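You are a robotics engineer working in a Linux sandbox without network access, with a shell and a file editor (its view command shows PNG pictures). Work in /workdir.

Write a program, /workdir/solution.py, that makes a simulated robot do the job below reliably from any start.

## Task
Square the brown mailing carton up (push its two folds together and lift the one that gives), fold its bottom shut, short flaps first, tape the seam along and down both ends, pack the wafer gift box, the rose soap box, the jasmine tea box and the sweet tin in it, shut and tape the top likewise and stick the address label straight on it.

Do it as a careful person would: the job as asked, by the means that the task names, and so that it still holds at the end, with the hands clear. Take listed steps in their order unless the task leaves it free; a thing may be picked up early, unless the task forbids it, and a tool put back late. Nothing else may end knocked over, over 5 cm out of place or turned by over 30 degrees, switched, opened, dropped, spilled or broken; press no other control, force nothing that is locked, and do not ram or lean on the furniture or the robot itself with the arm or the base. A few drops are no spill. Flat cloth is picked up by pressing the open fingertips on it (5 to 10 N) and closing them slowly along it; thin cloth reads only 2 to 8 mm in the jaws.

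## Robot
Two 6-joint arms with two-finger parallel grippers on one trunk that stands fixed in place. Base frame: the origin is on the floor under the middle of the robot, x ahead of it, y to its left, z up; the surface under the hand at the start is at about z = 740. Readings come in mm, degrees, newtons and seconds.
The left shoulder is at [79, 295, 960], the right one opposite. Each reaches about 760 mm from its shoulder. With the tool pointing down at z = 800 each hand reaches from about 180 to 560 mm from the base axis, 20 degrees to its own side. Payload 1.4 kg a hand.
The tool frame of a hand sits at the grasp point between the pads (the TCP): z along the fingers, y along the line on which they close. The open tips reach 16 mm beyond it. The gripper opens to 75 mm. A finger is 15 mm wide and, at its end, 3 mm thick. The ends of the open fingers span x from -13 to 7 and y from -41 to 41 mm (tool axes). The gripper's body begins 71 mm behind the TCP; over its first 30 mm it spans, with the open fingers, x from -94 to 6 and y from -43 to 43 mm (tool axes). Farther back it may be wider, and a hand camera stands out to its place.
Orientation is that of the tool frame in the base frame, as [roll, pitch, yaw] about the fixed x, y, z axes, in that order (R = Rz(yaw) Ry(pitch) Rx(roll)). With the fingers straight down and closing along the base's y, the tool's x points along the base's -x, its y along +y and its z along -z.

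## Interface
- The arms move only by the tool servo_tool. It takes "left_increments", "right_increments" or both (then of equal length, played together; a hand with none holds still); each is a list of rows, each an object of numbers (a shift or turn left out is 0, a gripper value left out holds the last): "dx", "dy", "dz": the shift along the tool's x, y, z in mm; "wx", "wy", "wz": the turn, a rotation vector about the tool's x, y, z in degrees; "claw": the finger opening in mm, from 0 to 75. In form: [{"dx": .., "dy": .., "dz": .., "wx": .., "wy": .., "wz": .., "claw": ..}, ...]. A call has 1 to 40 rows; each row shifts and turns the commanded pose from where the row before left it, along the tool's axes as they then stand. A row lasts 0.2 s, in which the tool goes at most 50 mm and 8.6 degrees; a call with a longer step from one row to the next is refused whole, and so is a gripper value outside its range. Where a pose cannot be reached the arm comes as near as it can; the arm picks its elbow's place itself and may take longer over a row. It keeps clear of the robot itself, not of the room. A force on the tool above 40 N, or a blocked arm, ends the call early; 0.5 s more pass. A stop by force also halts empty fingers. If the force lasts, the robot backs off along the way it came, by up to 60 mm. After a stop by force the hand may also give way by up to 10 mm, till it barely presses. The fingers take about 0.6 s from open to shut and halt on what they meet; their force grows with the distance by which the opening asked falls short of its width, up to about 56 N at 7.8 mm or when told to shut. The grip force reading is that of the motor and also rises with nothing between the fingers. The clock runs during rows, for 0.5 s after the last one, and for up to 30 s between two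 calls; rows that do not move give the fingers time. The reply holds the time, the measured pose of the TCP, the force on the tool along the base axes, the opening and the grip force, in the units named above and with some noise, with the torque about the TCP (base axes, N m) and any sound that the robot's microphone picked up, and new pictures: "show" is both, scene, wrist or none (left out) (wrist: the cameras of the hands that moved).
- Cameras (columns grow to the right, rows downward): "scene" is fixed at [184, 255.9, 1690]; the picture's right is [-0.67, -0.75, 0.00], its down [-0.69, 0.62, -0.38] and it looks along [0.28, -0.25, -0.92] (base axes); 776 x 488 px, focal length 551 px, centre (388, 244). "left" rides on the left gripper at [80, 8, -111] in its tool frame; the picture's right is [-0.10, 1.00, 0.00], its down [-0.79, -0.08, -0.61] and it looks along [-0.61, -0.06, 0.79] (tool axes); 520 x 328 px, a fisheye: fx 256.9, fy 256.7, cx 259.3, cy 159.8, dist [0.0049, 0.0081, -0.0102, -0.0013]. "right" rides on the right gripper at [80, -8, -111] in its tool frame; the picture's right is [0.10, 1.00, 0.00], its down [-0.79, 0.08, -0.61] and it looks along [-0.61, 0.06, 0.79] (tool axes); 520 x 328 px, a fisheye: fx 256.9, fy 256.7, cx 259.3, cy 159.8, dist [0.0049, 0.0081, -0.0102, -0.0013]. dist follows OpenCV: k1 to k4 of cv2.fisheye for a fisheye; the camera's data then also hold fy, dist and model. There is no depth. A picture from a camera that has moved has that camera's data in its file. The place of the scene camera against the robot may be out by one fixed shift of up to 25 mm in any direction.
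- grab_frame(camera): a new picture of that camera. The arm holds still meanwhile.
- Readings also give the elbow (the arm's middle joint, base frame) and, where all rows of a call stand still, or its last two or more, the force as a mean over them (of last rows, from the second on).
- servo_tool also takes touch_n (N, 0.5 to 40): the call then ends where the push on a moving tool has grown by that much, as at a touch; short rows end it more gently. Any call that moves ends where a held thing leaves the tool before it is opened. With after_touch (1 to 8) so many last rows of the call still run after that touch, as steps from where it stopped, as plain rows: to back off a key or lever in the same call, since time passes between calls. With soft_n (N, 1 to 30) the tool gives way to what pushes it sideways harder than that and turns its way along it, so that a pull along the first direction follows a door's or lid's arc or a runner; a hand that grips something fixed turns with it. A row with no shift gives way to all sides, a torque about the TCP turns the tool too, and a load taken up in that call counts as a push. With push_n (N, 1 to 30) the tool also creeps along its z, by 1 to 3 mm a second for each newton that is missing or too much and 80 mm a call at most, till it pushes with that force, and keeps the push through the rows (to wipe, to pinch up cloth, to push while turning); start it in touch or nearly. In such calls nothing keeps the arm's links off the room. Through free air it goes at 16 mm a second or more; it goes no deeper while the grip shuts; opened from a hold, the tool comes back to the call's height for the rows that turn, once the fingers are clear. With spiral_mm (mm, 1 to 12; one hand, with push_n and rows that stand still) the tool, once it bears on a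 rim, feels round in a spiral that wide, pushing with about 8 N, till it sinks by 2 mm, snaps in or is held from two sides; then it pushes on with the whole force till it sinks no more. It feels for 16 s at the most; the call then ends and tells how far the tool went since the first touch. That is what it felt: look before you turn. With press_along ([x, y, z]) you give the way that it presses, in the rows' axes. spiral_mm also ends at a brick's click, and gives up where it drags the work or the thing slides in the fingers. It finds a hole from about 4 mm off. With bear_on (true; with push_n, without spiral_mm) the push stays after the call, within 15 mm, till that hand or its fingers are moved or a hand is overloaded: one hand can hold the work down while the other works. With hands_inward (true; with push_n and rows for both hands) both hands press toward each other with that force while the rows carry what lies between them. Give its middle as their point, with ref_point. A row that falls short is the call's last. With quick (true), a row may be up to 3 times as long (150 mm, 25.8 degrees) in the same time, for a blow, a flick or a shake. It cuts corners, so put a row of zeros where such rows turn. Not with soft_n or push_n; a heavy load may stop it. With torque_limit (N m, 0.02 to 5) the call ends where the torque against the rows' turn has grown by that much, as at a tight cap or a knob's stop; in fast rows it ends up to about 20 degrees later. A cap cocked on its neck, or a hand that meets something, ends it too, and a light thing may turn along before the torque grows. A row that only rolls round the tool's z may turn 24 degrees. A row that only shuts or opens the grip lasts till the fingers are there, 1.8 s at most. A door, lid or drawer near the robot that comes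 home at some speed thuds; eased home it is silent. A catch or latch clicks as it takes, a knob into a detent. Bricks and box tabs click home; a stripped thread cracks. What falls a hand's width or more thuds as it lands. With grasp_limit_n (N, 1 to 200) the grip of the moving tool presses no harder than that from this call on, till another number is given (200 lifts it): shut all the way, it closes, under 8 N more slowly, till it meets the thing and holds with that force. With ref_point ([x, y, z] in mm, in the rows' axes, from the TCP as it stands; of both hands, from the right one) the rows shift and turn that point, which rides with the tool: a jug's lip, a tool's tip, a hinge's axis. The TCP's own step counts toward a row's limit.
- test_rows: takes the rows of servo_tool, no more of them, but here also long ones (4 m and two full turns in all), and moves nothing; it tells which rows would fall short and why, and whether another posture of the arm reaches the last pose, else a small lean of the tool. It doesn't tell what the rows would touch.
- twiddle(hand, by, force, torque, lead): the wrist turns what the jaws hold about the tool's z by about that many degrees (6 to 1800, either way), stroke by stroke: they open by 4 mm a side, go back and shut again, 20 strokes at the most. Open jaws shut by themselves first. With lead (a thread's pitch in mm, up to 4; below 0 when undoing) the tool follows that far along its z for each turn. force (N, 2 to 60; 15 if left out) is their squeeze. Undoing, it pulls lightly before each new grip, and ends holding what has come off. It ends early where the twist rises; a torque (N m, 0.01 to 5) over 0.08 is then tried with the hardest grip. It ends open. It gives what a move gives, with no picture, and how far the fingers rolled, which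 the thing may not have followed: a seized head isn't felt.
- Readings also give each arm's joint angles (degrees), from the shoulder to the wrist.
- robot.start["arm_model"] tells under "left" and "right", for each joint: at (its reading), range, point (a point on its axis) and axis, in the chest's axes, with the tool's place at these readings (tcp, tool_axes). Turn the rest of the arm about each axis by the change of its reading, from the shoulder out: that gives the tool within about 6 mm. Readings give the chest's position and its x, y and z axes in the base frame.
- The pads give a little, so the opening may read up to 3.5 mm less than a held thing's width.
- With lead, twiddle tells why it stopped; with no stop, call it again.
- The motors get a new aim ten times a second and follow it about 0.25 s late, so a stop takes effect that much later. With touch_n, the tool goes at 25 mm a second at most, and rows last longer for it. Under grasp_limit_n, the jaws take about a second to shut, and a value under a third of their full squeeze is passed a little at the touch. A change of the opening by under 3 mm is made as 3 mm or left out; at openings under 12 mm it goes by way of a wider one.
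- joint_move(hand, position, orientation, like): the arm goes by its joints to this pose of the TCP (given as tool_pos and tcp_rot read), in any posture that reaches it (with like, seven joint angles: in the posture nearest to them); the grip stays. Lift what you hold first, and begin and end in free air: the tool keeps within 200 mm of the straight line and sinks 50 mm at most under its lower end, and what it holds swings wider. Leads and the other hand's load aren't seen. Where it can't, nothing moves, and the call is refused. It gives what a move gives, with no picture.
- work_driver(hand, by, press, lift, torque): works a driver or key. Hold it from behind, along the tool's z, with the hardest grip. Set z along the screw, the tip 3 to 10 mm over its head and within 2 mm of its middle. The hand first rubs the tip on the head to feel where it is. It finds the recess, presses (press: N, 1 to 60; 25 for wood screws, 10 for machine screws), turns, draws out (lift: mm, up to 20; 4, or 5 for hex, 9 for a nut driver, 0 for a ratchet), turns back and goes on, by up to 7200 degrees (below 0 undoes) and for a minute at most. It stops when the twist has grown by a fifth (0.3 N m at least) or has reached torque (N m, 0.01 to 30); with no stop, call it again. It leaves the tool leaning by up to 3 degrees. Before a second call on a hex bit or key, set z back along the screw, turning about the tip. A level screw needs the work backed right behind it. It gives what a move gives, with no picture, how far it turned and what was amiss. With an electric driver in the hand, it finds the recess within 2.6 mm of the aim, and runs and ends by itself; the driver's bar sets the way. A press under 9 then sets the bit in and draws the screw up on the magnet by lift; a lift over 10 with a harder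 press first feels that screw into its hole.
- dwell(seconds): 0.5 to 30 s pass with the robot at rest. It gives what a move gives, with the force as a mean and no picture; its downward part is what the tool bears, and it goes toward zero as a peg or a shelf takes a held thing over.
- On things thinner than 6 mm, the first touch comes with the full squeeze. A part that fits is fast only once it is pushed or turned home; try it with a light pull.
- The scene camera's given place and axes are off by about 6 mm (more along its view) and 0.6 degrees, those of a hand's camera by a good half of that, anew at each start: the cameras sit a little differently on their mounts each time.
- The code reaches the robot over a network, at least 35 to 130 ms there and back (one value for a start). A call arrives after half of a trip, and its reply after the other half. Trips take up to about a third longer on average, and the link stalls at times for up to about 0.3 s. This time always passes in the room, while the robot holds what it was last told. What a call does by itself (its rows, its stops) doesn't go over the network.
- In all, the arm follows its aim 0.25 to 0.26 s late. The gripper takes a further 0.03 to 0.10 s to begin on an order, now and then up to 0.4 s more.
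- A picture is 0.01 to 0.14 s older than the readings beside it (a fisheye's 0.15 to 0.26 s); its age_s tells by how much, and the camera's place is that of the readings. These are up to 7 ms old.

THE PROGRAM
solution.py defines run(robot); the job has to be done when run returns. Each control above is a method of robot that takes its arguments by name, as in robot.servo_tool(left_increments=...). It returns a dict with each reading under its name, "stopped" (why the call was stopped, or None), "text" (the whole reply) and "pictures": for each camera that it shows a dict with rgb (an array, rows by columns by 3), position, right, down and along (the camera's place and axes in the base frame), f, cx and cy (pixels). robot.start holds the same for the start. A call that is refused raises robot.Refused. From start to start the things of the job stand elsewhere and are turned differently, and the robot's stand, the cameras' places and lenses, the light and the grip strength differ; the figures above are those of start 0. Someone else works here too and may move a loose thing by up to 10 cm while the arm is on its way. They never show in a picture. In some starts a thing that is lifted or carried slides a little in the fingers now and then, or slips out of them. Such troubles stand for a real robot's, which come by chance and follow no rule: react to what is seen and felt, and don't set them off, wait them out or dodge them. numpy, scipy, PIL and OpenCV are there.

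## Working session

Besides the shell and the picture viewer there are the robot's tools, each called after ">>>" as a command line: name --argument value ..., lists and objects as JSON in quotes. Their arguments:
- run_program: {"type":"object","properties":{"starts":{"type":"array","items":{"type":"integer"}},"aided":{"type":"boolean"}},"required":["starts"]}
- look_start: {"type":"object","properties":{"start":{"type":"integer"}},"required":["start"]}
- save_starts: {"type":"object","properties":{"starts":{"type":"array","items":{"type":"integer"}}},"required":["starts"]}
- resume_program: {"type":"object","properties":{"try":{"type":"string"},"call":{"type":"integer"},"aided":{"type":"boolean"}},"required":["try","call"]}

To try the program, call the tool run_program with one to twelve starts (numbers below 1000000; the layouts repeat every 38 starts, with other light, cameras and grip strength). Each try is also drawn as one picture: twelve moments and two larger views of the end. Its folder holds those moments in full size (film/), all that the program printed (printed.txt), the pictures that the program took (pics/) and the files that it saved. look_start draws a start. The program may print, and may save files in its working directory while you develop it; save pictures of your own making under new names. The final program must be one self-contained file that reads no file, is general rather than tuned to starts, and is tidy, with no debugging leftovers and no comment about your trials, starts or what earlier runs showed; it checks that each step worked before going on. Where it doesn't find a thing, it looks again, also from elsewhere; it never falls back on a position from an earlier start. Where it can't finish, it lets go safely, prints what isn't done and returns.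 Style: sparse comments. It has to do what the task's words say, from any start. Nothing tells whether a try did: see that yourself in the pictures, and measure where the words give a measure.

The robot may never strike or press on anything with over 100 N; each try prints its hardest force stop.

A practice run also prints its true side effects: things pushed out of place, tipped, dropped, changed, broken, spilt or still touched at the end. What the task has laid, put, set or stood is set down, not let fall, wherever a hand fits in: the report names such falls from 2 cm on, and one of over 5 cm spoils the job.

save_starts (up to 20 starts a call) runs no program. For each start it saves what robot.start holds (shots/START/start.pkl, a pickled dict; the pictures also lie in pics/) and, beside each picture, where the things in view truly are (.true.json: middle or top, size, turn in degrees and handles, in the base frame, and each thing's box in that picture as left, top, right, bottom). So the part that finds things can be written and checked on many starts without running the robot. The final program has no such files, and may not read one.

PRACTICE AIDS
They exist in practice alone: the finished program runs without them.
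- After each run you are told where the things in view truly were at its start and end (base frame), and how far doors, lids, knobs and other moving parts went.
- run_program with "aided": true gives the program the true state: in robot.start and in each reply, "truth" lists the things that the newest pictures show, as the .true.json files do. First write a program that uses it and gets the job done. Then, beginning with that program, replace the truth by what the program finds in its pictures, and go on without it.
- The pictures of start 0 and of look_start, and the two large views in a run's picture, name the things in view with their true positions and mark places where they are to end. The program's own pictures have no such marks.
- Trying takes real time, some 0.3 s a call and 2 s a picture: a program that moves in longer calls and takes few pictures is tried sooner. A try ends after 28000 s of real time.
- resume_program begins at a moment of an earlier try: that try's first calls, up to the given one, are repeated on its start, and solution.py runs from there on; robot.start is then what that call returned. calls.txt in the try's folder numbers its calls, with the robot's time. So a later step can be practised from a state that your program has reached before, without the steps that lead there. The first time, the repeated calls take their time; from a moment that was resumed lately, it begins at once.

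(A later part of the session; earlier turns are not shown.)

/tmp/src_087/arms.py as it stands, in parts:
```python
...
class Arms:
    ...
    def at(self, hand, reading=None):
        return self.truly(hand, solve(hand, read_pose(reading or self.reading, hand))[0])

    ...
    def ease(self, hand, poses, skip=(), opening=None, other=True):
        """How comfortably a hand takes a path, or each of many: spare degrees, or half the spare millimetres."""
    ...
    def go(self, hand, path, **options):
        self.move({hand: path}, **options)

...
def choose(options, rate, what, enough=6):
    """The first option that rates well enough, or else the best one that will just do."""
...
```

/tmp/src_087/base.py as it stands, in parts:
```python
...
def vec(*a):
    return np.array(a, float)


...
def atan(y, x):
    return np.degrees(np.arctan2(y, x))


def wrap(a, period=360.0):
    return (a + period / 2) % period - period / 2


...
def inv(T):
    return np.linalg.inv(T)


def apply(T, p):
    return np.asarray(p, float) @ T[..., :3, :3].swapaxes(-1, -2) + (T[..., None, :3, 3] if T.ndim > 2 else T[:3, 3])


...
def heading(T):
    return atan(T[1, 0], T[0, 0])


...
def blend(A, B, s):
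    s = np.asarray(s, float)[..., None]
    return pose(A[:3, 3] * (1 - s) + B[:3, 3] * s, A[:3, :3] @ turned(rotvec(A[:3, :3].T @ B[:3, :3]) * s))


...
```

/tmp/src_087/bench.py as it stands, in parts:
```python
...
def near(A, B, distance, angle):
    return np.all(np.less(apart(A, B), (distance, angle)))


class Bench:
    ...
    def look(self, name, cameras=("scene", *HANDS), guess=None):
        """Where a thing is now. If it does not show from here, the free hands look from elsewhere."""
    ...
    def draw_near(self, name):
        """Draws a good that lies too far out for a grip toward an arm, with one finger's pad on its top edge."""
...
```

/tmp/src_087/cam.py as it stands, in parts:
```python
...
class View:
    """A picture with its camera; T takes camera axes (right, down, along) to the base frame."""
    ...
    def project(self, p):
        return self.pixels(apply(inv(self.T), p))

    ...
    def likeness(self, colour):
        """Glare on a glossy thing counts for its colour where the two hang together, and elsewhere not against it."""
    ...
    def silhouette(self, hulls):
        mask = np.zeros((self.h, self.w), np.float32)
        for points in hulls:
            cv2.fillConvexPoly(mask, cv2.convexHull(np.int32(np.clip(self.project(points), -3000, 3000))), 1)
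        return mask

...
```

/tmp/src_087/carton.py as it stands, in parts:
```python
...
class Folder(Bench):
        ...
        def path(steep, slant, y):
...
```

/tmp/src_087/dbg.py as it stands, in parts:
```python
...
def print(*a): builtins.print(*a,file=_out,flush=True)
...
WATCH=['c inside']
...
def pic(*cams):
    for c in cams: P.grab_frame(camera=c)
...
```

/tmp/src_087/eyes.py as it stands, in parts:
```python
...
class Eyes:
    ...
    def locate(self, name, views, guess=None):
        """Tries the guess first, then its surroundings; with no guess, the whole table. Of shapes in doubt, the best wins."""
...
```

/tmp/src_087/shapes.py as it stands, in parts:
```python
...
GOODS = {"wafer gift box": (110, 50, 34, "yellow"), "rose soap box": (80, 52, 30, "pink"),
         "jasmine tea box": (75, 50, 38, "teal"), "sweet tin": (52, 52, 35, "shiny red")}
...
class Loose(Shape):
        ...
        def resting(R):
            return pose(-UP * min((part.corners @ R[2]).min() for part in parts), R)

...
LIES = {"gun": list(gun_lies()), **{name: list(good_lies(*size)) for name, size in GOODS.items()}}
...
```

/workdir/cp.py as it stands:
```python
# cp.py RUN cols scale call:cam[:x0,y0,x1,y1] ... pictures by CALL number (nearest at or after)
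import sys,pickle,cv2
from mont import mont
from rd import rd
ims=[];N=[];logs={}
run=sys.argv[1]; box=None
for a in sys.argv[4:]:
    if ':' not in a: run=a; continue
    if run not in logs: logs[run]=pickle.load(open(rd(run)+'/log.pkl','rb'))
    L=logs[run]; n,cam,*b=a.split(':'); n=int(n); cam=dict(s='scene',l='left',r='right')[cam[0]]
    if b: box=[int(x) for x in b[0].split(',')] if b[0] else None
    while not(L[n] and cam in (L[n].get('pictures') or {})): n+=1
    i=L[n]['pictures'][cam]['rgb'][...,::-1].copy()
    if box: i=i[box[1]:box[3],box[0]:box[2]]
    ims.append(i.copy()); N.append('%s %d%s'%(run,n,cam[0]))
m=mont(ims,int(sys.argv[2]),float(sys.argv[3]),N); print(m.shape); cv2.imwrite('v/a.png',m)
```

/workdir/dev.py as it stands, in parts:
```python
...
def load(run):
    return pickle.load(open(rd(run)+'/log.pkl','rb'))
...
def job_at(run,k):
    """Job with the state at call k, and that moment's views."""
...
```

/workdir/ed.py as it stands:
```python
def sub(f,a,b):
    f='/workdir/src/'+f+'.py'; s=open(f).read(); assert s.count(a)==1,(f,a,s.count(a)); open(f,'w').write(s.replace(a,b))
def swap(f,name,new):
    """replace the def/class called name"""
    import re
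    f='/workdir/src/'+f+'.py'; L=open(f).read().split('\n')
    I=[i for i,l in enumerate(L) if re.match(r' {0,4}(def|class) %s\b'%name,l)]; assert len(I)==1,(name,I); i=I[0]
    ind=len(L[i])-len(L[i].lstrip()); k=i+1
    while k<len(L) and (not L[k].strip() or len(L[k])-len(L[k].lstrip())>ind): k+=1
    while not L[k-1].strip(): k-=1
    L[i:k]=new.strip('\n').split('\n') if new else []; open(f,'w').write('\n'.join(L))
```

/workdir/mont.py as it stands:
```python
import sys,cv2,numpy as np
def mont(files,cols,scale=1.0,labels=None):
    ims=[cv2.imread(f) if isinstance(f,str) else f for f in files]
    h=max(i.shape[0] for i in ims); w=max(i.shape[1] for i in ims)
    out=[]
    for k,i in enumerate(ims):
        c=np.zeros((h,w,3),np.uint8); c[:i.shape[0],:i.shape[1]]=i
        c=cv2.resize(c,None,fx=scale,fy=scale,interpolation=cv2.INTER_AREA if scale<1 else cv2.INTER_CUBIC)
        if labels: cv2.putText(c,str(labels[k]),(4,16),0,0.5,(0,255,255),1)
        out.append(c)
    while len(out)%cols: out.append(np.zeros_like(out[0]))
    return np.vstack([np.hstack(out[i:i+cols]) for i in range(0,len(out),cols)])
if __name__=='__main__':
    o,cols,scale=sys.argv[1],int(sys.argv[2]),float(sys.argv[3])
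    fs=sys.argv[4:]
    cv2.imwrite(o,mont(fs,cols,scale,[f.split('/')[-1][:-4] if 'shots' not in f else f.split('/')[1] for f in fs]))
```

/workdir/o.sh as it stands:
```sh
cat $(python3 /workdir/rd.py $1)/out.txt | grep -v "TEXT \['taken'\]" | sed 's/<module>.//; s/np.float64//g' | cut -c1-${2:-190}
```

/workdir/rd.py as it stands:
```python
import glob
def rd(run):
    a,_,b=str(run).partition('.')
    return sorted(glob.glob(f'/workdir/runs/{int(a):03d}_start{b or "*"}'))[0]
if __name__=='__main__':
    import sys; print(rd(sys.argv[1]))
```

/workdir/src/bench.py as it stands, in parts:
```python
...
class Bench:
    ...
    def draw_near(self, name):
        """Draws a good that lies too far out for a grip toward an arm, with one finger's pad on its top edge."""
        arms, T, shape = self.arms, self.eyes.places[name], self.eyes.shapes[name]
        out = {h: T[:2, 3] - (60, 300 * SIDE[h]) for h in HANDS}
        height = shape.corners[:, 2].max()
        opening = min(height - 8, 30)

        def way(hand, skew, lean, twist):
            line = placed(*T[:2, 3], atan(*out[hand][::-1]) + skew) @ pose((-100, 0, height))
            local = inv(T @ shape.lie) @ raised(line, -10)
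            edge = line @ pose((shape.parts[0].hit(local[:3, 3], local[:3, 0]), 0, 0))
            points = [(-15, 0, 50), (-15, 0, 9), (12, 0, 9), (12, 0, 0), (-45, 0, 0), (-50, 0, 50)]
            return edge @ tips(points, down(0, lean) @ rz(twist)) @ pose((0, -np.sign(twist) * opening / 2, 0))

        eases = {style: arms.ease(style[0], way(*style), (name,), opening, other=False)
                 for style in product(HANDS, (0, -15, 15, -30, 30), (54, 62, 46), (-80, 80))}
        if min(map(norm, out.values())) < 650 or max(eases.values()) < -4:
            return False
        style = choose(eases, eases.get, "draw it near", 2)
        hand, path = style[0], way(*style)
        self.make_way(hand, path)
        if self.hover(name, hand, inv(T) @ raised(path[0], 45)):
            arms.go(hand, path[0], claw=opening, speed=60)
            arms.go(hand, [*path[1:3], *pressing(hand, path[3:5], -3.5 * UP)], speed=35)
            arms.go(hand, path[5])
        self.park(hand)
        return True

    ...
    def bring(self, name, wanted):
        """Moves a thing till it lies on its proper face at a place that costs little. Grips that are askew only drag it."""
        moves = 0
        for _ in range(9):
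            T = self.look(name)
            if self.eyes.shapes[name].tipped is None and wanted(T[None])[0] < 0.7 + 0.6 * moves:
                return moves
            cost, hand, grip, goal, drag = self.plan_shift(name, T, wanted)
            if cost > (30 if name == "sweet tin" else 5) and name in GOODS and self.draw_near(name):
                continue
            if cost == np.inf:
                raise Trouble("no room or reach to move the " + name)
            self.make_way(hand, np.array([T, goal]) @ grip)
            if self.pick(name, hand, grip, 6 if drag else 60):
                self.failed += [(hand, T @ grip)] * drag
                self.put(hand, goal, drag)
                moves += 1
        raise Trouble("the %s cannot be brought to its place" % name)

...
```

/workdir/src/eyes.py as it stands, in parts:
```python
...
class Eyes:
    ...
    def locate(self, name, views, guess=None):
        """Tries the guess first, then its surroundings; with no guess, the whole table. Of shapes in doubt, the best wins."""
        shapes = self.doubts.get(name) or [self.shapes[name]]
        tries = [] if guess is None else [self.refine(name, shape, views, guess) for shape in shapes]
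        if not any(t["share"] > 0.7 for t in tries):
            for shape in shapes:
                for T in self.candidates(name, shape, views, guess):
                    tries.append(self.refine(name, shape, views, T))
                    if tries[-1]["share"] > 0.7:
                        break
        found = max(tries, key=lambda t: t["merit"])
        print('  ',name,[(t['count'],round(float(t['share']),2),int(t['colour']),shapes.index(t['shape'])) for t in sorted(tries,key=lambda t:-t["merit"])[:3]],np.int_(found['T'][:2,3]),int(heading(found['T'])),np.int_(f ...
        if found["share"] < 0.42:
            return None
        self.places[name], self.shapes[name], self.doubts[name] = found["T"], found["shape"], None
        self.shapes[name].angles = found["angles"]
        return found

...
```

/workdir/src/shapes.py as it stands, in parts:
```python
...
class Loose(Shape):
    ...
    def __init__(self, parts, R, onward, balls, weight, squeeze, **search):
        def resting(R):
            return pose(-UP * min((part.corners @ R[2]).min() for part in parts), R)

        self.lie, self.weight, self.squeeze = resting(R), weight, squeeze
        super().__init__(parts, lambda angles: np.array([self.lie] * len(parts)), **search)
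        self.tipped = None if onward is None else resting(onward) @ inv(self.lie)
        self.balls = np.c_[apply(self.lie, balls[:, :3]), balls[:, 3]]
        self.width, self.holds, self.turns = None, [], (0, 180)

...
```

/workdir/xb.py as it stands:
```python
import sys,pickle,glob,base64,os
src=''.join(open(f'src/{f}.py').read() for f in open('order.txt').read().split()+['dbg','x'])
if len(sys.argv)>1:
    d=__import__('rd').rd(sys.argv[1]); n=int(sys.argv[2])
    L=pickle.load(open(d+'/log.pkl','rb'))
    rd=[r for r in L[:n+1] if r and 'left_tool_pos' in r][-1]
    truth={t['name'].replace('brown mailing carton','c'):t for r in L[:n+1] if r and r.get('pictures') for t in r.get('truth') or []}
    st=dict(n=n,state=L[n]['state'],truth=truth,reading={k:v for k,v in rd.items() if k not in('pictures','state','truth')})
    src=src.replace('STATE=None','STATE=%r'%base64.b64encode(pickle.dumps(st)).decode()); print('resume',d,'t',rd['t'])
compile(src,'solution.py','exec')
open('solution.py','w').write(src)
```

View /workdir/v/a.png

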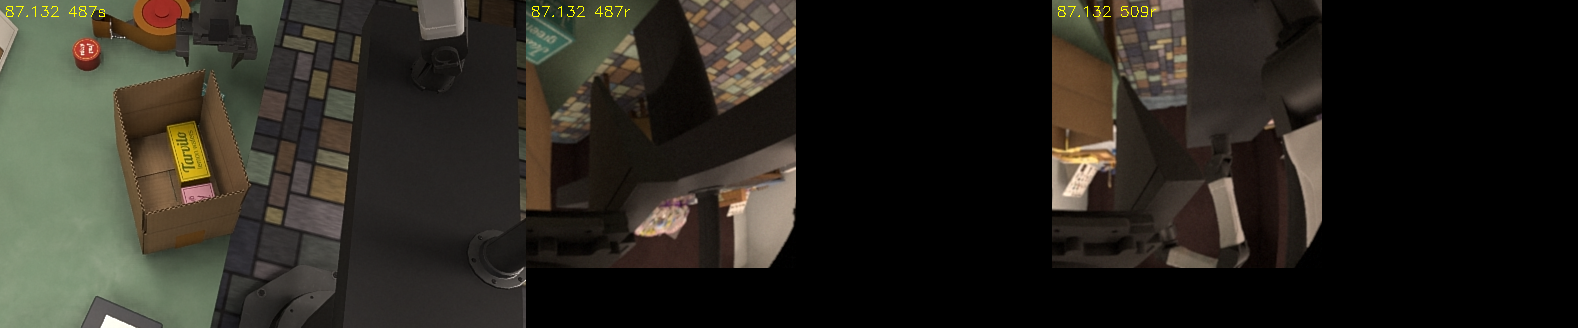

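```bash
cd /workdir && export OMP_NUM_THREADS=1; sed -n '/^class Eyes/,/def locate/p' src/eyes.py; sed -n '/^COLOURS/,/^class Prism/p' src/cam.py | head -90; python3 - <<'E'
from dev import *
L=load('87.132')
ims=[L[k]['pictures']['right']['rgb'] for k in range(486,510) if 'right' in (L[k].get('pictures') or {})]
print([k for k in range(486,510) if 'right' in (L[k].get('pictures') or {})])
ims=ims[:6]
cv2.imwrite('v/a.png',np.vstack([np.hstack(ims[:3]),np.hstack(ims[3:6])])[...,::-1])
E
```

```text
class Eyes:
    """Finds the things in the pictures, and learns from them how the cameras and the arms are truly set."""

    def __init__(self, robot, arms):
        self.robot, self.arms = robot, arms
        self.gain = dict.fromkeys(("scene", *HANDS), np.ones(3))
        self.reset()

    def reset(self):
        self.arms.flaws = dict.fromkeys(HANDS, FLAWLESS)
        self.askew = dict.fromkeys(("scene", *HANDS), pose())
        self.places, self.shapes, self.doubts = {}, dict(SHAPES), {}
        self.table = vec((-100, -900), (1100, -900), (1100, 900), (-100, 900))

    def view(self, camera, reading=None):
        reading = reading or self.arms.reading
        if camera not in reading["pictures"]:
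            reading["pictures"][camera] = self.robot.grab_frame(camera=camera)["pictures"][camera]
        view = View(reading["pictures"][camera], self.gain[camera])
        view.camera = camera
        if camera in HANDS:
            view.motors = solve(camera, read_pose(reading, camera))[0]
            view.given = inv(read_pose(reading, camera)) @ view.given
        view.T = self.camera_pose(view)
        view.hide_part(BEAM)
        for hand in HANDS:
            T, half = self.arms.at(hand, reading), reading[hand + "_opening"] / 2
            if hand != camera:
                view.hide_balls(*arm_balls(hand, solve(hand, T)[0], hand_balls(hand, 2 * half)))
                continue
            finger = [*product((-16, 5), (half, half + 8), (17,)), *product((-90, 0), (half, half + 30), (-45, -72))]
            hulls = finger, finger * vec(1, -1, 1), list(product((-94, 0), (-47, 0, 47), (-63, -150)))
            view.clear *= 1 - view.silhouette(apply(T, corners) for corners in hulls)
        return view

    def camera_pose(self, view):
        holder = self.arms.truly(view.camera, view.motors) if view.camera in HANDS else pose()
        return holder @ view.given @ self.askew[view.camera]

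    def others(self, name):
        return [(part, T @ P) for other, T in self.places.items() if other != name for shape in [self.shapes[other]]
                for part, P in zip(shape.parts, shape.arrange(shape.angles))]

    def refine(self, name, shape, views, guess):
        def frame(x):
            return guess @ pose((x[0], x[1], 0), rz(x[2]))

        x, count, share = fit(views, shape.parts, lambda x: frame(x) @ shape.arrange(x[3:]), (0, 0, 0, *shape.angles),
                              (30, 30, np.ptp(shape.yaws) / 8, *shape.leeway), others=self.others(name))
        colour = self.colour_score(shape, views, frame(x)[None])[0]
        share *= np.clip(min(count / 24, colour / 15), 0, 1)
        if name in LIES and "carton" in self.places:
            corners = apply(inv(self.places["carton"]) @ frame(x), shape.corners)
            share *= (np.abs(corners[:, :2]) > (HALF_W - 8, HALF_L - 8)).any(1).all()
        merit = float(share) ** 2 * count * shape.odds
        if name == "carton":
            merit *= self.card_covered(views, shape.parts, frame(x) @ shape.arrange(x[3:])) ** 8
        return dict(T=frame(x), shape=shape, angles=x[3:], count=count, colour=colour, share=share, merit=merit)

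    def card_covered(self, views, parts, poses):
        """By how many the brown pixels outnumber the others where these parts would show."""
        hulls = [apply(T, part.corners) for part, T in zip(parts, poses)]
        brown = [(2 * np.maximum(v.likeness("card"), v.likeness("tape")) - 1) * v.clear * v.silhouette(hulls) for v in views]
        return max(sum(float(b.sum()) for b in brown), 1)

    def carton_moved(self):
        """Whether the carton's outline fits the scene clearly better somewhere else."""
        shape, view, ways = self.shapes["carton"], self.view("scene"), rz(np.arange(0, 360, 45))[:, :, 0]
        poses = self.places["carton"] @ shape.arrange(shape.angles)
        here, *elsewhere = (self.card_covered([view], shape.parts, shifted(poses, step)) for step in (0 * UP, *25 * ways, *70 * ways))
        print('   moved?', int(max(elsewhere) - here))
        return max(elsewhere) > here + 900

    def colour_score(self, shape, views, poses, thinning=1):
        return sum(view.evidence(colour, apply(poses, points[::thinning])).sum(1) for view in views for colour, points in shape.probes)

    def candidates(self, name, shape, views, guess=None):
        """The poses at which the thing's colours fit the pictures best."""
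        near, spread = (placed(550, 0, 0), 720) if guess is None else (guess, 140)
        step = max(7, np.ptp(shape.outline, axis=0).min() / 12)
        colour, points = shape.probes[0]
        middle = points.mean(0) * (1, 1, 0)
        grid = np.mgrid[-spread:spread:step, -spread:spread:step, 0:1].reshape(3, -1).T + apply(near, middle)
        grid = grid[self.on_table(grid[:, None]) > -60]
        if name in GOODS and "gun" in self.places:
            gun = self.shapes["gun"].balls
            grid = grid[(norm((grid[:, None] - apply(self.places["gun"], gun[:, :3]))[..., :2]) > gun[:, 3] + 8).all(1)]
        ring = rz(vec(0, 90, 180, 270)) @ vec(1.6 * step, 0, points[:, 2].mean())
        score = sum(view.evidence(colour, grid[:, None] + ring).sum(1) for view in views)
        yaws = np.arange(*shape.yaws, min(12, 3000 / np.ptp(shape.outline, axis=0).max())) + heading(near) * (name in ("carton", *GOODS))
        poses = (pose(grid[np.argsort(-score)[:shape.doubt], None], rz(yaws)) @ pose(-middle)).reshape(-1, 4, 4)
        for thinning, keep in ((5, 1500), (1, 400)):
            poses = poses[np.argsort(-self.colour_score(shape, views, poses, thinning))[:keep]]
        picked = []
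        for T in poses:
            if len(picked) < 6 and all(np.any(np.greater(apart(T, P), (3 * step, 30))) for P in picked):
                picked.append(T)
        return picked

    def locate(self, name, views, guess=None):
COLOURS = {"card": (31, 11, 0.27, 0.85, 0.1, 2), "tape": (33, 15, 0.22, 2, 0.12, 2),
           "table": (112, 36, 0.1, 0.5, 0.12, 2), "red": (6, 12, 0.28, 2, 0.15, 2),
           "yellow": (55, 11, 0.45, 2, 0.15, 2), "pink": (-20, 30, 0.09, 0.5, 0.2, 2),
           "teal": (170, 22, 0.14, 2, 0.1, 2), "white": (0, 999, -1, 0.14, 0.66, 2),
           "paper": (32, 24, 0.04, 0.2, 0.64, 2), "grey": (0, 999, -1, 0.17, -1, 0.5),
           "dark": (0, 999, -1, 2, -1, 0.33), "black": (0, 999, -1, 2, -1, 0.25),
           "shiny red": (9, 15, 0.27, 2, 0.15, 2), "steel": (0, 999, -1, 0.11, 0.25, 2)}
GLOSSY = ("yellow", "pink", "teal")


class View:
    """A picture with its camera; T takes camera axes (right, down, along) to the base frame."""

    def __init__(self, pic, gain=1.0):
        self.rgb = np.float32(pic["rgb"] * (gain / 255))
        u, _, vt = np.linalg.svd(np.column_stack([pic["right"], pic["down"], pic["along"]]))
        self.T = self.given = pose(pic["position"], u @ vt)
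        self.f = vec(pic["f"], pic.get("fy", pic["f"]))
        self.c = vec(pic["cx"], pic["cy"])
        self.k = np.array(pic["dist"], float) if pic.get("model") == "fisheye" else None
        self.h, self.w = self.rgb.shape[:2]
        self.hsv = cv2.cvtColor(cv2.GaussianBlur(self.rgb, (0, 0), 0.7), cv2.COLOR_RGB2HSV)
        self.clear = np.ones((self.h, self.w), np.float32)
        if self.k is not None:
            self.clear[norm(np.indices((self.w, self.h)).T - self.c) > 272] = 0
        self.maps = {}

    def bent(self, t):
        k, t2 = self.k, t * t
        return t * (1 + t2 * (k[0] + t2 * (k[1] + t2 * (k[2] + t2 * k[3]))))

    def pixels(self, c):
        if self.k is None:
            return c[..., :2] / np.maximum(c[..., 2:], 1e-3) * self.f + self.c
        r = np.maximum(np.hypot(c[..., 0], c[..., 1]), 1e-9)
        t = np.arctan2(r, c[..., 2])
        d = self.bent(np.minimum(t, 1.3)) + np.maximum(t - 1.3, 0)
        return c[..., :2] * (d / r)[..., None] * self.f + self.c

    def project(self, p):
        return self.pixels(apply(inv(self.T), p))

    def rays(self, px):
        n = (np.asarray(px, float) - self.c) / self.f
        if self.k is None:
            return unit(np.concatenate([n, np.ones(n.shape[:-1] + (1,))], -1))
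        grid = np.linspace(0, 1.35, 400)
        t = np.interp(norm(n), self.bent(grid), grid)[..., None]
        return np.concatenate([unit(n) * np.sin(t), np.cos(t)], -1)

    def likeness(self, colour):
        """Glare on a glossy thing counts for its colour where the two hang together, and elsewhere not against it."""
        if colour not in self.maps:
            hue, spread, s_low, s_high, v_low, v_high = COLOURS[colour]
            h, s, v = np.moveaxis(self.hsv, -1, 0)
            paled = np.maximum(v / 0.6 * (colour in GLOSSY), 1)
            inside = [(spread - np.abs(wrap(h - hue))) / 6, (s * paled - s_low) / 0.06, (s_high - s) / 0.06,
                      (v - v_low) / 0.06, (v_high - v) / 0.06]
            like = np.clip(np.min(inside, 0) + 0.5, 0, 1)
            if colour in GLOSSY:
                glare = (v > 0.62) & ((s < 0.17 * v * v) | (inside[0] > 0) & (s < s_low + 0.03))
                patches = ndimage.label(glare | (like > 0.5))[0].ravel()
                tinted = np.bincount(patches, like.ravel() > 0.7) > 0.12 * np.bincount(patches)
                like = np.maximum(like, glare * np.where(tinted[patches].reshape(v.shape), 1, 0.34 * (v > 0.8)))
            self.maps[colour] = np.float32(like)
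        return self.maps[colour]

    def silhouette(self, hulls):
        mask = np.zeros((self.h, self.w), np.float32)
        for points in hulls:
            cv2.fillConvexPoly(mask, cv2.convexHull(np.int32(np.clip(self.project(points), -3000, 3000))), 1)
        return mask

    def hide_part(self, part):
        rays = self.rays(np.indices((self.w // 4, self.h // 4)).T * 4 + 1.5) @ self.T[:3, :3].T
        self.clear *= cv2.resize(np.float32(np.isinf(part.hit(self.T[:3, 3], rays))), (self.w, self.h))

    def hide_balls(self, middles, radii):
        for p, r in zip(apply(inv(self.T), middles), radii):
            if p[2] > 0.3 * norm(p):
                at = np.clip(self.pixels(p), -3000, 3000)
                cv2.circle(self.clear, (int(at[0]), int(at[1])), int(self.f[0] * (r + 5) / max(p[2], r)), 0, -1)

    def evidence(self, colour, points):
        """From 1 where the points show the colour to -0.5 where they do not; 0 where they are hidden."""
        px = self.project(points)
        return (1.5 * sample(self.likeness(colour), px) - 0.5) * sample(self.clear, px)


def sample(image, px):
[487, 489, 491, 494, 496, 499, 501, 504, 506, 509]
```

View /workdir/v/a.png

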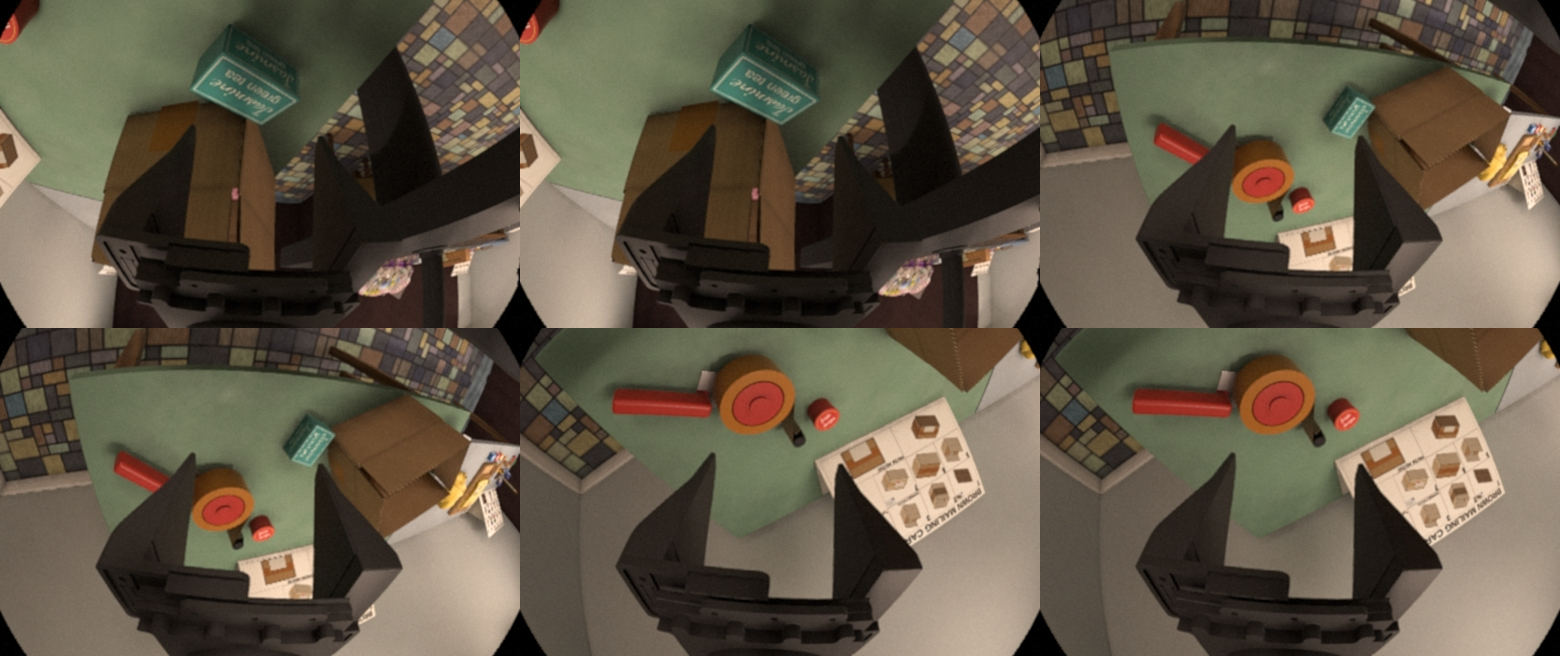

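```bash
cd /workdir && export OMP_NUM_THREADS=1; python3 - <<'E'
from ed import *
sub('eyes',"""        shapes = self.doubts.get(name) or [self.shapes[name]]
""","""        shapes = self.doubts.get(name) or [self.shapes[name]]
        if name != "carton" and "carton" in self.places:
            for view in views:
                carton = view.silhouette([apply(self.places["carton"], self.shapes["carton"].corners)])
                view.clear *= 1 - cv2.erode(carton * view.likeness("tape"), np.ones((3, 3)))
""")
E
python3 - <<'E'
from dev import *
for k in (492,494,499,504,509):
    j,V=job_at('87.132',k); j.eyes.doubts['jasmine tea box']=LIES['jasmine tea box']
    j.eyes.locate('jasmine tea box',list(V.values()),j.eyes.places['jasmine tea box'])
j,V=job_at('87.132',492)
for n in ('jasmine tea box','gun','sweet tin','feeder','wafer gift box','rose soap box'): j.eyes.locate(n,[j.eyes.view(c) for c in V])
E
sh o.sh 087.129 140 | awk '/^#[0-9]/{n=substr($1,2)+0} n>=285&&n<=345' | grep -E "shift|grip [rl]|^   rose|TROUBLE|draw|===" | uniq | cut -c1-125
```

```text
   jasmine tea box [(56, 0.93, 48, 0), (42, 0.72, 49, 1), (28, 0.58, 39, 2)] [ 429 -232] 155 []
   jasmine tea box [(56, 0.93, 48, 0), (42, 0.72, 49, 1), (28, 0.58, 39, 2)] [ 429 -232] 155 []
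   jasmine tea box [(3, 0.0, 0, 0), (1, 0.0, -1, 1), (0, 0.0, -4, 2)] [ 428 -233] 159 []
   jasmine tea box [(39, 0.85, 29, 0), (28, 0.62, 18, 1), (25, 0.52, 17, 2)] [ 430 -234] 155 []
   jasmine tea box [(49, 0.86, 46, 0), (35, 0.64, 46, 1), (24, 0.47, 37, 2)] [ 429 -231] 155 []
   jasmine tea box [(54, 0.92, 49, 0), (20, 0.38, 45, 0)] [ 429 -232] -24 []
   gun [(232, 0.88, 69, 0)] [ 512 -417] 45 []
   sweet tin [(68, 0.99, 92, 0)] [ 655 -287] 0 []
   feeder [(197, 0.94, 73, 0)] [469 239] -10 []
   wafer gift box [(6, 0.0, 36, 0), (5, 0.0, 32, 0), (2, 0.0, 30, 0)] [ 416 -124] -69 []
   rose soap box [(7, 0.0, 21, 0), (5, 0.0, 13, 0), (3, 0.0, 18, 0)] [389 -65] 20 []
#299 pick/grip r t 509.9 [348 166 783] e [-7 17 11] F [-0.  -0.7  0.1] op 49.1
#307 pack/grip r t 525.1 [435   0 795] e [-7  7  6] F [0.4 0.2 0.3] op 57.1
=== 7 pack ['wafer gift box'] round at call 308
   rose soap box [(58, 0.98, 39, 0)] [693  50] 81 []
=== 7 pack ['wafer gift box'] done at call 312 (no readings)
   rose soap box [(58, 0.98, 39, 0)] [693  50] 81 []
   rose soap box [(57, 0.98, 39, 0)] [693  50] 81 []
   shift rose soap box left drag cost 5.5 [693  50] 81 -> [695  70] 141 z [-0.5 -0.6 -0.6]
   chose draw it near 4.4 (left -15 54 -80) (7, 0.0s)
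   rose soap box [(77, 0.97, 78, 0)] [694  50] 81 []
#316 bring/draw_near l t 538.9 [646  84 826] e [ 4 -4  6] F [0.6 1.  0.7] op 21.6
#317 bring/draw_near l t 544.6 [617 101 761] e [ 16 -11  20] F [ 2.2 -2.   0.7] op 21.3
#318 bring/draw_near l t 545.8 [616 104 818] e [ 2 -4 -2] F [ 3.7 -0.5 -1.9] op 21.6
   rose soap box [(58, 0.98, 40, 0), (46, 0.88, 39, 2), (48, 0.86, 41, 1)] [695  49] 81 []
   shift rose soap box left drag cost 5.5 [695  49] 81 -> [695  70] 141 z [-0.5 -0.6 -0.6]
   chose draw it near 4.4 (left -15 54 -80) (7, 0.0s)
   rose soap box [(78, 0.99, 79, 0)] [695  49] 80 []
#326 bring/draw_near l t 555.6 [646  83 826] e [ 3 -5  5] F [-1.1  0.8  0.7] op 22.1
#327 bring/draw_near l t 561.4 [619 100 762] e [ 17 -12  21] F [ 4.2 -2.8 -0.8] op 21.9
#328 bring/draw_near l t 562.5 [616 102 818] e [ 0 -6 -2] F [ 5.2  0.5 -2.2] op 22.1
   rose soap box [(58, 0.98, 41, 0), (49, 0.88, 43, 1), (43, 0.78, 38, 2)] [695  48] 80 []
   shift rose soap box left drag cost 5.5 [695  48] 80 -> [695  70] 140 z [-0.5 -0.6 -0.6]
   chose draw it near 4.4 (left -15 54 -80) (7, 0.0s)
   rose soap box [(66, 0.84, 81, 0)] [701  46] 80 []
#336 bring/draw_near l t 572.4 [648  83 825] e [ 3 -4  5] F [-2.2  1.4  1.7] op 22.1
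#337 bring/draw_near l t 578.2 [618  99 761] e [ 15 -12  20] F [ 1.9 -1.   0.9] op 21.8
#338 bring/draw_near l t 579.4 [617 104 818] e [ 1 -4 -2] F [ 0.7  0.  -1.4] op 22.1
   rose soap box [(58, 0.98, 40, 0), (51, 0.89, 43, 1), (43, 0.84, 39, 2)] [695  48] 80 []
   shift rose soap box left drag cost 5.5 [695  48] 80 -> [695  70] 140 z [-0.5 -0.6 -0.6]
   chose draw it near 4.4 (left -15 54 -80) (7, 0.0s)
   rose soap box [(74, 0.96, 77, 0)] [696  50] 80 []
```

```bash
cd /workdir && export OMP_NUM_THREADS=1; cat > src/x.py <<'E'
def main(j):
    WATCH.append('rose soap box'); go=j.arms.go
    def slow(h,path,**k):
        if k.get('speed')!=35: return go(h,path,**k)
        for P in [*path[:3],blend(path[2],path[3],0.3),path[3]]:
            go(h,P,**k); pic('scene',h)
            T=inv(j.eyes.places['rose soap box'])@j.arms.at(h); print('    tips',[apply(T,(-2,s*11,16)) for s in (1,-1)])
    j.arms.go=slow; j.look('rose soap box'); j.draw_near('rose soap box')
E
python3 xb.py 87.129 309
```

```text
resume /workdir/runs/087_start129 t 530.6
```

>>> resume_program --try "087_start129" --call 309 --aided true

```text
start 129: the program crashed; ended at 549 s after 24 calls; force stops 0; side effects: none; picture: runs/088_start129/film.png
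truly, at the start (base frame, mm): wafer gift box middle [673.0, 319.0, 757.0], turned -169.0 degrees; brown mailing carton inside top [458.0, 135.0, 818.0], turned -88.0 degrees; rose soap box middle [696.0, 52.0, 755.0], turned 82.0 degrees; jasmine tea box middle [728.0, 166.0, 759.0], turned -26.0 degrees; sweet tin middle [636.0, -153.0, 757.0], turned 18.0 degrees; address label middle [394.0, 349.0, 815.0], turned -59.0 degrees; label feeder middle [416.0, 363.0, 777.0], turned -59.0 degrees; red tape gun middle [636.0, -282.0, 769.0], turned 6.0 degrees; brown mailing carton right bottom flap middle [424.0, -46.0, 744.0], turned to -0.0 degrees (shut 90.0, open 0.0)
truly, at the end (base frame, mm): brown mailing carton middle [379.0, -93.0, 792.0], turned 121.0 degrees; wafer gift box middle [445.0, 5.0, 764.0], turned -58.0 degrees; brown mailing carton inside top [445.0, -54.0, 748.0], turned 121.0 degrees; rose soap box middle [699.0, 51.0, 755.0], turned 81.0 degrees; jasmine tea box middle [728.0, 166.0, 759.0], turned -26.0 degrees; sweet tin middle [637.0, -156.0, 757.0], turned 21.0 degrees; address label middle [394.0, 349.0, 815.0], turned -59.0 degrees; label feeder middle [416.0, 363.0, 777.0], turned -59.0 degrees; red tape gun middle [476.0, -313.0, 769.0], turned 81.0 degrees; brown mailing carton front top flap middle [380.0, -93.0, 881.0], turned to 1.2 degrees (shut 90.0, open 0.0); brown mailing carton left top flap middle [499.0, -143.0, 877.0], turned to 1.2 degrees (shut 90.0, open 0.0); brown mailing carton left wall middle [499.0, -144.0, 792.0], turned to 88.7 degrees (shut 90.0, open 0.0); brown mailing carton right top flap middle [390.0, 39.0, 877.0], turned to 0.0 degrees (shut 90.0, open 0.0); brown mailing carton left bottom flap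 middle [479.0, -112.0, 746.0], turned to 90.0 degrees (shut 90.0, open 0.0); brown mailing carton right wall middle [390.0, 40.0, 792.0], turned to 88.7 degrees (shut 90.0, open 0.0); brown mailing carton front bottom flap middle [412.0, -73.0, 742.0], turned to 90.2 degrees (shut 90.0, open 0.0)
truly, parts that move: brown mailing carton right bottom flap turns from 90 (shut) to 0 (open) degrees: -0 at the start, -0 to 146.6 on the way, 90 at the end; brown mailing carton left bottom flap turns from 90 (shut) to 0 (open) degrees: 0 at the start, 0 to 144 on the way, 90 at the end; brown mailing carton front bottom flap turns from 90 (shut) to 0 (open) degrees: 0 at the start, -0.3 to 90.3 on the way, 90.2 at the end; brown mailing carton back bottom flap turns from 90 (shut) to 0 (open) degrees: 0 at the start, -18.7 to 90.3 on the way, 90.3 at the end; brown mailing carton left wall turns from 90 (shut) to 0 (open) degrees: 2 at the start, 2 to 135 on the way, 88.7 at the end; brown mailing carton right wall turns from 90 (shut) to 0 (open) degrees: 2 at the start, 2 to 135 on the way, 88.7 at the end; brown mailing carton back wall turns from 90 (shut) to 0 (open) degrees: 178 at the start, 45 to 178 on the way, 91.3 at the end; brown mailing carton left top flap turns from 90 (shut) to 0 (open) degrees: 0 at the start, 0 to 4.4 on the way, 1.2 at the end
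Traceback (most recent call last):
  File "solution.py", line 2310, in run
    mark('end'); pickle.dump(P.log,open('log.pkl','wb'))
                 ~~~~~~~~~~~^^^^^^^^^^^^^^^^^^^^^^^^^^^^
AttributeError: Can't get local object 'main.<locals>.slow'
```

```bash
cd /workdir && sh o.sh 088.129 130 | grep -v "^    T" | tail -19; python3 - <<'E'
from dev import *
L=load('88.129'); ks=[k for k in range(len(L)) if L[k] and 'left' in (L[k].get('pictures') or {})][-5:-1]
j=job_at('88.129',ks[0])[0]
sc=[L[k-1]['pictures']['scene'] for k in ks]; u,v=np.int_(View(sc[0]).project(vec(680,55,770)))
cv2.imwrite('v/a.png',np.vstack([np.hstack([cv2.resize(L[k]['pictures']['left']['rgb'][60:240,170:350],(360,360)) for k in ks]),np.hstack([cv2.resize(p['rgb'][v-50:v+50,u-50:u+50],(360,360)) for p in sc])])[...,::-1])
E
```

```text
   rose soap box [(58, 0.98, 52, 0)] [693  50] 81 []
   chose draw it near 4.4 (left -15 54 -80) (7, 0.0s)
#313 travel/slow l t 534.3 [645  84 871] e [ 3 -4  6] F [-0.6 -0.6  0.4] op 75.0
   rose soap box [(78, 0.99, 79, 0)] [694  48] 81 []
#316 draw_near/slow l t 535.9 [645  84 826] e [ 3 -4  6] F [0.6 0.1 0.6] op 21.6
#317 draw_near/slow l t 537.6 [643  83 785] e [ 1 -5  5] F [-0.3 -0.6 -0.8] op 21.6
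    tips [array([30.8, 50.7, 25.4]), array([21.3, 41.3, 42.9])]
#320 draw_near/slow l t 539.0 [665  68 785] e [ 1 -4  5] F [-1.5  1.4 -0.3] op 21.6
    tips [array([18.9, 26.6, 25. ]), array([ 9.5, 17.3, 42.6])]
#323 draw_near/slow l t 541.2 [663  71 771] e [17 -8 34] F [-3.   1.   3.8] op 21.8
    tips [array([21.8, 29.6, 11.6]), array([12.3, 19.9, 28.9])]
#326 draw_near/slow l t 542.5 [650  76 762] e [ 17 -13  24] F [ 6.3 -2.1 -0.4] op 21.3
    tips [array([25. , 43.4,  2.4]), array([15.5, 33.8, 19.8])]
#329 draw_near/slow l t 544.3 [616 100 761] e [ 15 -12  20] F [ 3.4 -0.7  1. ] op 21.3
    tips [array([43.6, 79.7,  2.2]), array([34.1, 69.9, 19.4])]
#332 draw_near/slow l t 545.5 [614 104 818] e [ 0 -5 -3] F [-0.6 -0.8 -1.1] op 21.6
#333 travel/slow l t 548.7 [299 420 977] e [-1  0 -3] F [2.2 1.1 0.2] op 75.0
=== end at call 333Traceback (most recent call last):
  File "<stdin>", line 2, in <module>
  File "/workdir/dev.py", line 23, in load
    return pickle.load(open(rd(run)+'/log.pkl','rb'))
           ~~~~~~~~~~~^^^^^^^^^^^^^^^^^^^^^^^^^^^^^^^
EOFError: Ran out of input
```

View /workdir/v/a.png

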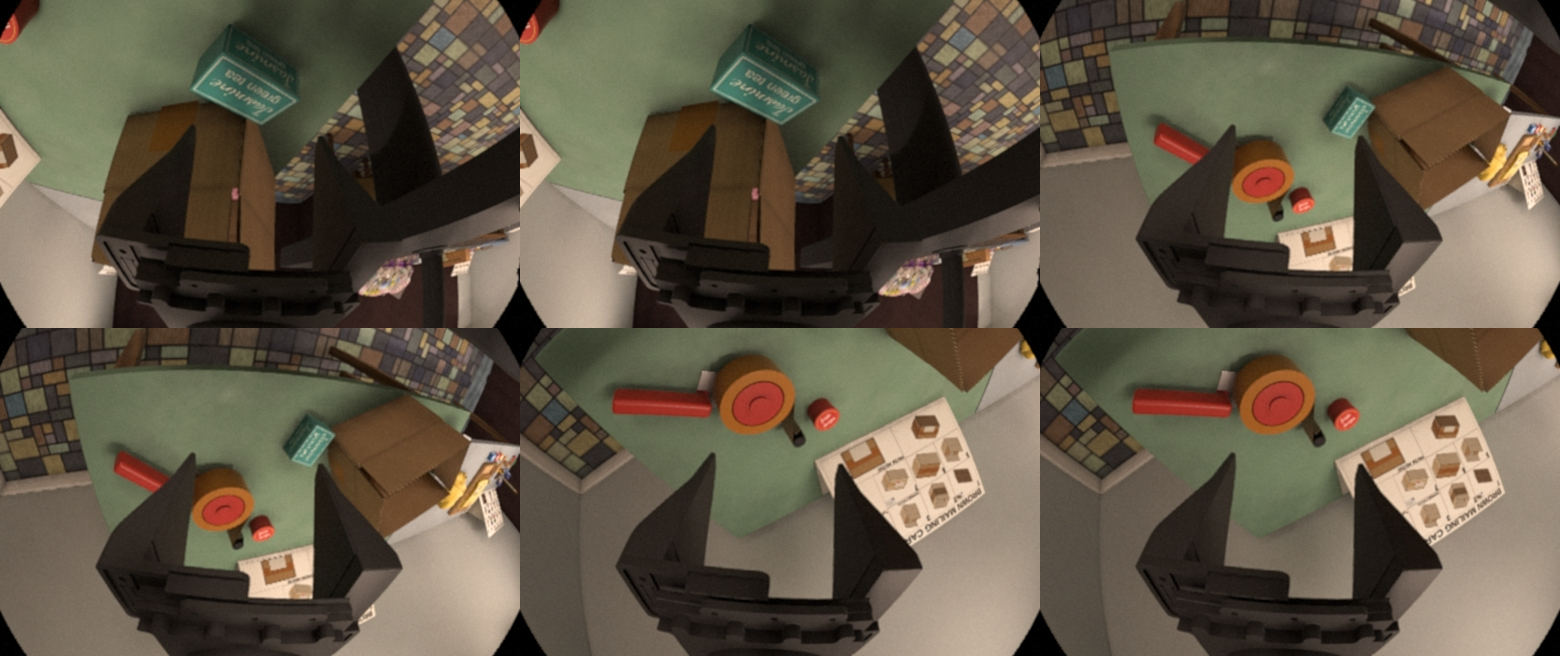

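```bash
cd /workdir && export OMP_NUM_THREADS=1; sed -n '/def hit/,/^$/p' src/cam.py; sh o.sh 087.129 120 | grep -E "^   rose|shift" | tail -2;  sh o.sh 087.165 150 | awk '/^#[0-9]/{n=substr($1,2)+0} n>=96&&n<=146' | grep -E "^   carton|^    T|moved|TROUBLE|proud|shifted|tack [lr]|near flap|far flap" | sed 's/ \(rose\|wafer\|jasmine\|sweet\).*//' | uniq | cut -c1-125
```

```text
    def hit(self, origin, rays):
        """How far the rays, in the part's own axes, go before they enter it."""
        rate, room = rays @ self.normals.T, self.offsets - self.normals @ origin
        t = room / np.where(np.abs(rate) < 1e-9, 1e-9, rate)
        enter, leave = np.where(rate < 0, t, 0).max(-1), np.where(rate >= 0, t, 1e9).min(-1)
        return np.where(enter < leave, enter, np.inf)

   rose soap box [(45, 1.0, 44, 1), (48, 0.96, 42, 0), (45, 0.88, 34, 2)] [693  43] 70 []
   shift rose soap box left drag cost 5.2 [693  43] 70 -> [660  70] 115 z [-0.3 -0.7 -0.7]
    T lbf=85 ltf=1 lw=88 rbf=87 rtf=0 rw=88
    T fbf=0 ftf=1 lbf=85 lw=88 rbf=87 rtf=0 rw=88
   carton [(923, 0.89, 148, 0)] [409 -49] 18 [-1 -2 84  0 88]
    T bbf=-2 btf=0 bw=91 fbf=0 lbf=85 ltf=1 lw=88 rbf=87
   moved? -4357
   far flap 2.7 [33.7 86.1 38.2]
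   near flap 29 8 0 -4
   near flap 54 8 0 -3
   near flap 70 8 0 -2
    T bbf=59 bw=91 fbf=90 ftf=1 lbf=90 ltf=1 lw=88 rbf=90 rw=88
    T bbf=84 bw=92 fbf=90 ftf=5 lbf=90 ltf=1 lw=88 rbf=90 rw=88
   shifted -4.927941518786312
   proud 2.5419598562280044
    T bbf=86 btf=-3 bw=92 fbf=90 lbf=90 ltf=1 lw=88 rbf=90 rw=88
    T bbf=88 btf=-3 bw=92 fbf=90 lbf=90 ltf=1 lw=87 rbf=90 rw=87
    T bbf=88 btf=-3 bw=92 fbf=90 lbf=90 ltf=1 lw=87 rbf=90
#142 seal/tack l t 265.8 [ 358   74 1001] e [-6 -7 11] F [ 3.  -1.8 -0.4] op 35.9
    T bbf=87 btf=1 bw=92 fbf=89 lbf=89 ltf=1 lw=87 rbf=89
   moved? 914
=== TROUBLE in seal: the carton is not where it was [tape/confirm] at call 145 (no readings)
```

```bash
cd /workdir && export OMP_NUM_THREADS=1; python3 - <<'E'
from ed import *
sub('cam',"""        t = room / np.where(np.abs(rate) < 1e-9, 1e-9, rate)
""","""        rate = np.where(np.abs(rate) < 1e-9, 1e-9, rate)
        t = room / rate
""")
sub('shapes',"""        self.tipped = None if onward is None else resting(onward) @ inv(self.lie)
""","""        self.tipped, self.odds = (None, 1.0) if onward is None else (resting(onward) @ inv(self.lie), 0.85)
""")
sub('bench',"""        moves = 0
        for _ in range(9):""","""        moves, drawn = 0, None
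        for _ in range(9):""")
sub('bench',"""            if cost > (30 if name == "sweet tin" else 5) and name in GOODS and self.draw_near(name):
                continue""","""            unfit = name == "sweet tin" or drawn is not None and near(T, drawn, 10, 20)
            if cost > (30 if unfit else 6) and name in GOODS and self.draw_near(name):
                drawn = T
                continue""")
sub('bench',"""        style = choose(eases, eases.get, "draw it near", 2)
""","""        style = choose(sorted(eases, key=slant), eases.get, "draw it near", 2)
""")
sub('bench',"""        eases = {style: arms.ease(style[0]""","""        def slant(style):
            \"\"\"The pad gets farthest onto the top if the hand comes steeply, and square to a side.\"\"\"
            hand, skew, lean, _ = style
            return abs(wrap(atan(*out[hand][::-1]) + skew - heading(T), 90)) + lean

        eases = {style: arms.ease(style[0]""")
E
sh o.sh 087.165 150 | awk '/^#[0-9]/{n=substr($1,2)+0} n>=134&&n<=215' | grep -E "^   carton|^    T|moved|TROUBLE|tack/|^   tape|chose|cut|heard" | sed 's/ \(rose\|wafer\|jasmine\|sweet\).*//' | uniq | cut -c1-115 | head -48; python3 cp.py 87.165 3 1.5 131:scene:270,110,620,400 145:scene:270,110,620,400 160:scene:270,110,620,400
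```

```text
#138 tack/travel r t 255.2 [ 444 -156 1185] e [ 0  8 14] F [ 0.3  0.7 -5. ] op 21.9
#139 tack/roll r t 258.8 [ 440 -158 1136] e [20 17 78] F [ 0.8 -0.6  5.2] op 21.9
  TEXT ['heard: rip']
#140 tack/roll r t 261.2 [ 419  -93 1135] e [19 16 75] F [ 0.1 -1.9  5.3] op 21.9
  TEXT ['heard: rip, rip']
#141 cut/roll r t 263.7 [ 458 -207 1230] e [-3  4 15] F [-1.5 -1.  -5.7] op 21.9
  TEXT ['heard: snap']
   chose brace the carton 27.4 0 (1, 0.0s)
    T bbf=87 btf=1 bw=92 fbf=89 lbf=89 ltf=1 lw=87 rbf=89
   moved? 914
=== TROUBLE in seal: the carton is not where it was [tape/confirm] at call 145 (no readings)
   chose back off 60.3 T(452,-236,1172,-167) (1, 0.0s)
   chose back off 13.0 T(363,54,1068,-161) (1, 0.0s)
    T bbf=87 fbf=89 ftf=1 lbf=89 lw=87 rbf=89 rw=87
   carton [(328, 0.38, 83, 0), (328, 0.38, 83, 1), (220, 0.27, 80, 0)] [322  15] -79 [-2 93 89 90 90]
   carton [(319, 0.37, 83, 0), (319, 0.37, 83, 1), (245, 0.29, 76, 0)] [322  16] -79 [-2 89 89 91 90]
    T bbf=87 fbf=89 ftf=1 lbf=89 rbf=89 rw=87
    T bbf=87 fbf=89 ftf=1 lbf=89 rbf=89 rtf=0 rw=87
    T bbf=87 bw=92 fbf=89 ftf=1 rbf=89 rtf=0 rw=87
   carton [(207, 0.67, 42, 8), (173, 0.53, 34, 9), (139, 0.5, 38, 10)] [318   6] -85 [ 2 37 90 -2 87]
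    T bbf=87 fbf=89 ftf=1 ltf=1 lw=87 rbf=89 rw=87
    T bbf=87 fbf=89 ftf=1 lbf=89 lw=87 rbf=89 rw=87
   carton [(324, 0.49, 87, 0), (337, 0.5, 87, 0), (226, 0.3, 70, 0)] [320   6] -86 [ 0 40 90 -2 83]
   chose turn the carton 7.9 (80.39753745770749 3.975374577074831 3.975374577074831 46.0 78.8 (8 8)) (1, 0.0s)
    T bbf=87 fbf=89 ftf=1 lbf=89 ltf=1 lw=87 rbf=89 rtf=0 rw=87
   moved? -1507
    T fbf=89 ftf=0 lbf=89 ltf=1 lw=87 rbf=89
   carton [(348, 0.43, 106, 0), (345, 0.42, 106, 0), (347, 0.46, 93, 0)] [411 -51] -49 [ 6 39 87 10 81]
   chose turn the carton 4.9 (20.99805106673602 -49.98051066736022 -34.0 20.0 108.8 (8 8)) (3, 0.0s)
    T bbf=87 fbf=89 ftf=0 lbf=89 ltf=1 lw=87 rbf=89 rtf=0 rw=87
   moved? -1140
    T bbf=87 fbf=89 lbf=89 ltf=1 lw=87 rtf=0 rw=87
    T bbf=87 fbf=89 ftf=0 ltf=1 lw=87 rtf=0 rw=87
    T bbf=87 fbf=89 lbf=89 ltf=1 lw=87 rtf=0 rw=87
   carton [(456, 0.49, 115, 0), (378, 0.44, 105, 0), (397, 0.42, 107, 0)] [395 -49] 7 [ 1 43 87 19 79]
   chose turn the carton 17.0 (16.795182513314458 7.951825133144581 7.951825133144581 19.99999999999997 108.8 (8 8)
    T bbf=87 fbf=89 ftf=0 lbf=89 ltf=1 lw=87 rbf=89 rtf=0 rw=87
   moved? -1207
    T bbf=87 fbf=89 lbf=89 ltf=1 lw=87 rtf=0 rw=87
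   carton [(349, 0.4, 114, 0), (348, 0.4, 113, 0), (275, 0.32, 106, 0)] [409 -47] 17 [ 2 44 88 28 77]
   carton [(350, 0.4, 113, 0), (347, 0.4, 113, 0), (256, 0.35, 84, 0)] [409 -47] 17 [ 2 44 79 29 77]
    T fbf=89 ftf=0 lbf=89 ltf=1 lw=87 rtf=0
    T fbf=89 ftf=0 lbf=89 ltf=1 lw=87 rtf=0 rw=87
   carton [(188, 0.47, 46, 0), (198, 0.5, 49, 0), (194, 0.49, 49, 0)] [416 -45] 12 [ 5 45 81 26 75]
   chose fold the long flaps 16.3 (66 0) (1, 0.0s)
    T bbf=87 btf=0 bw=92 fbf=89 ftf=0 lbf=89 rtf=0 rw=87
   moved? -2086
=== TROUBLE in seal: the flap is not in the fingers [fold_long] at call 213
(435, 1575, 3)
```

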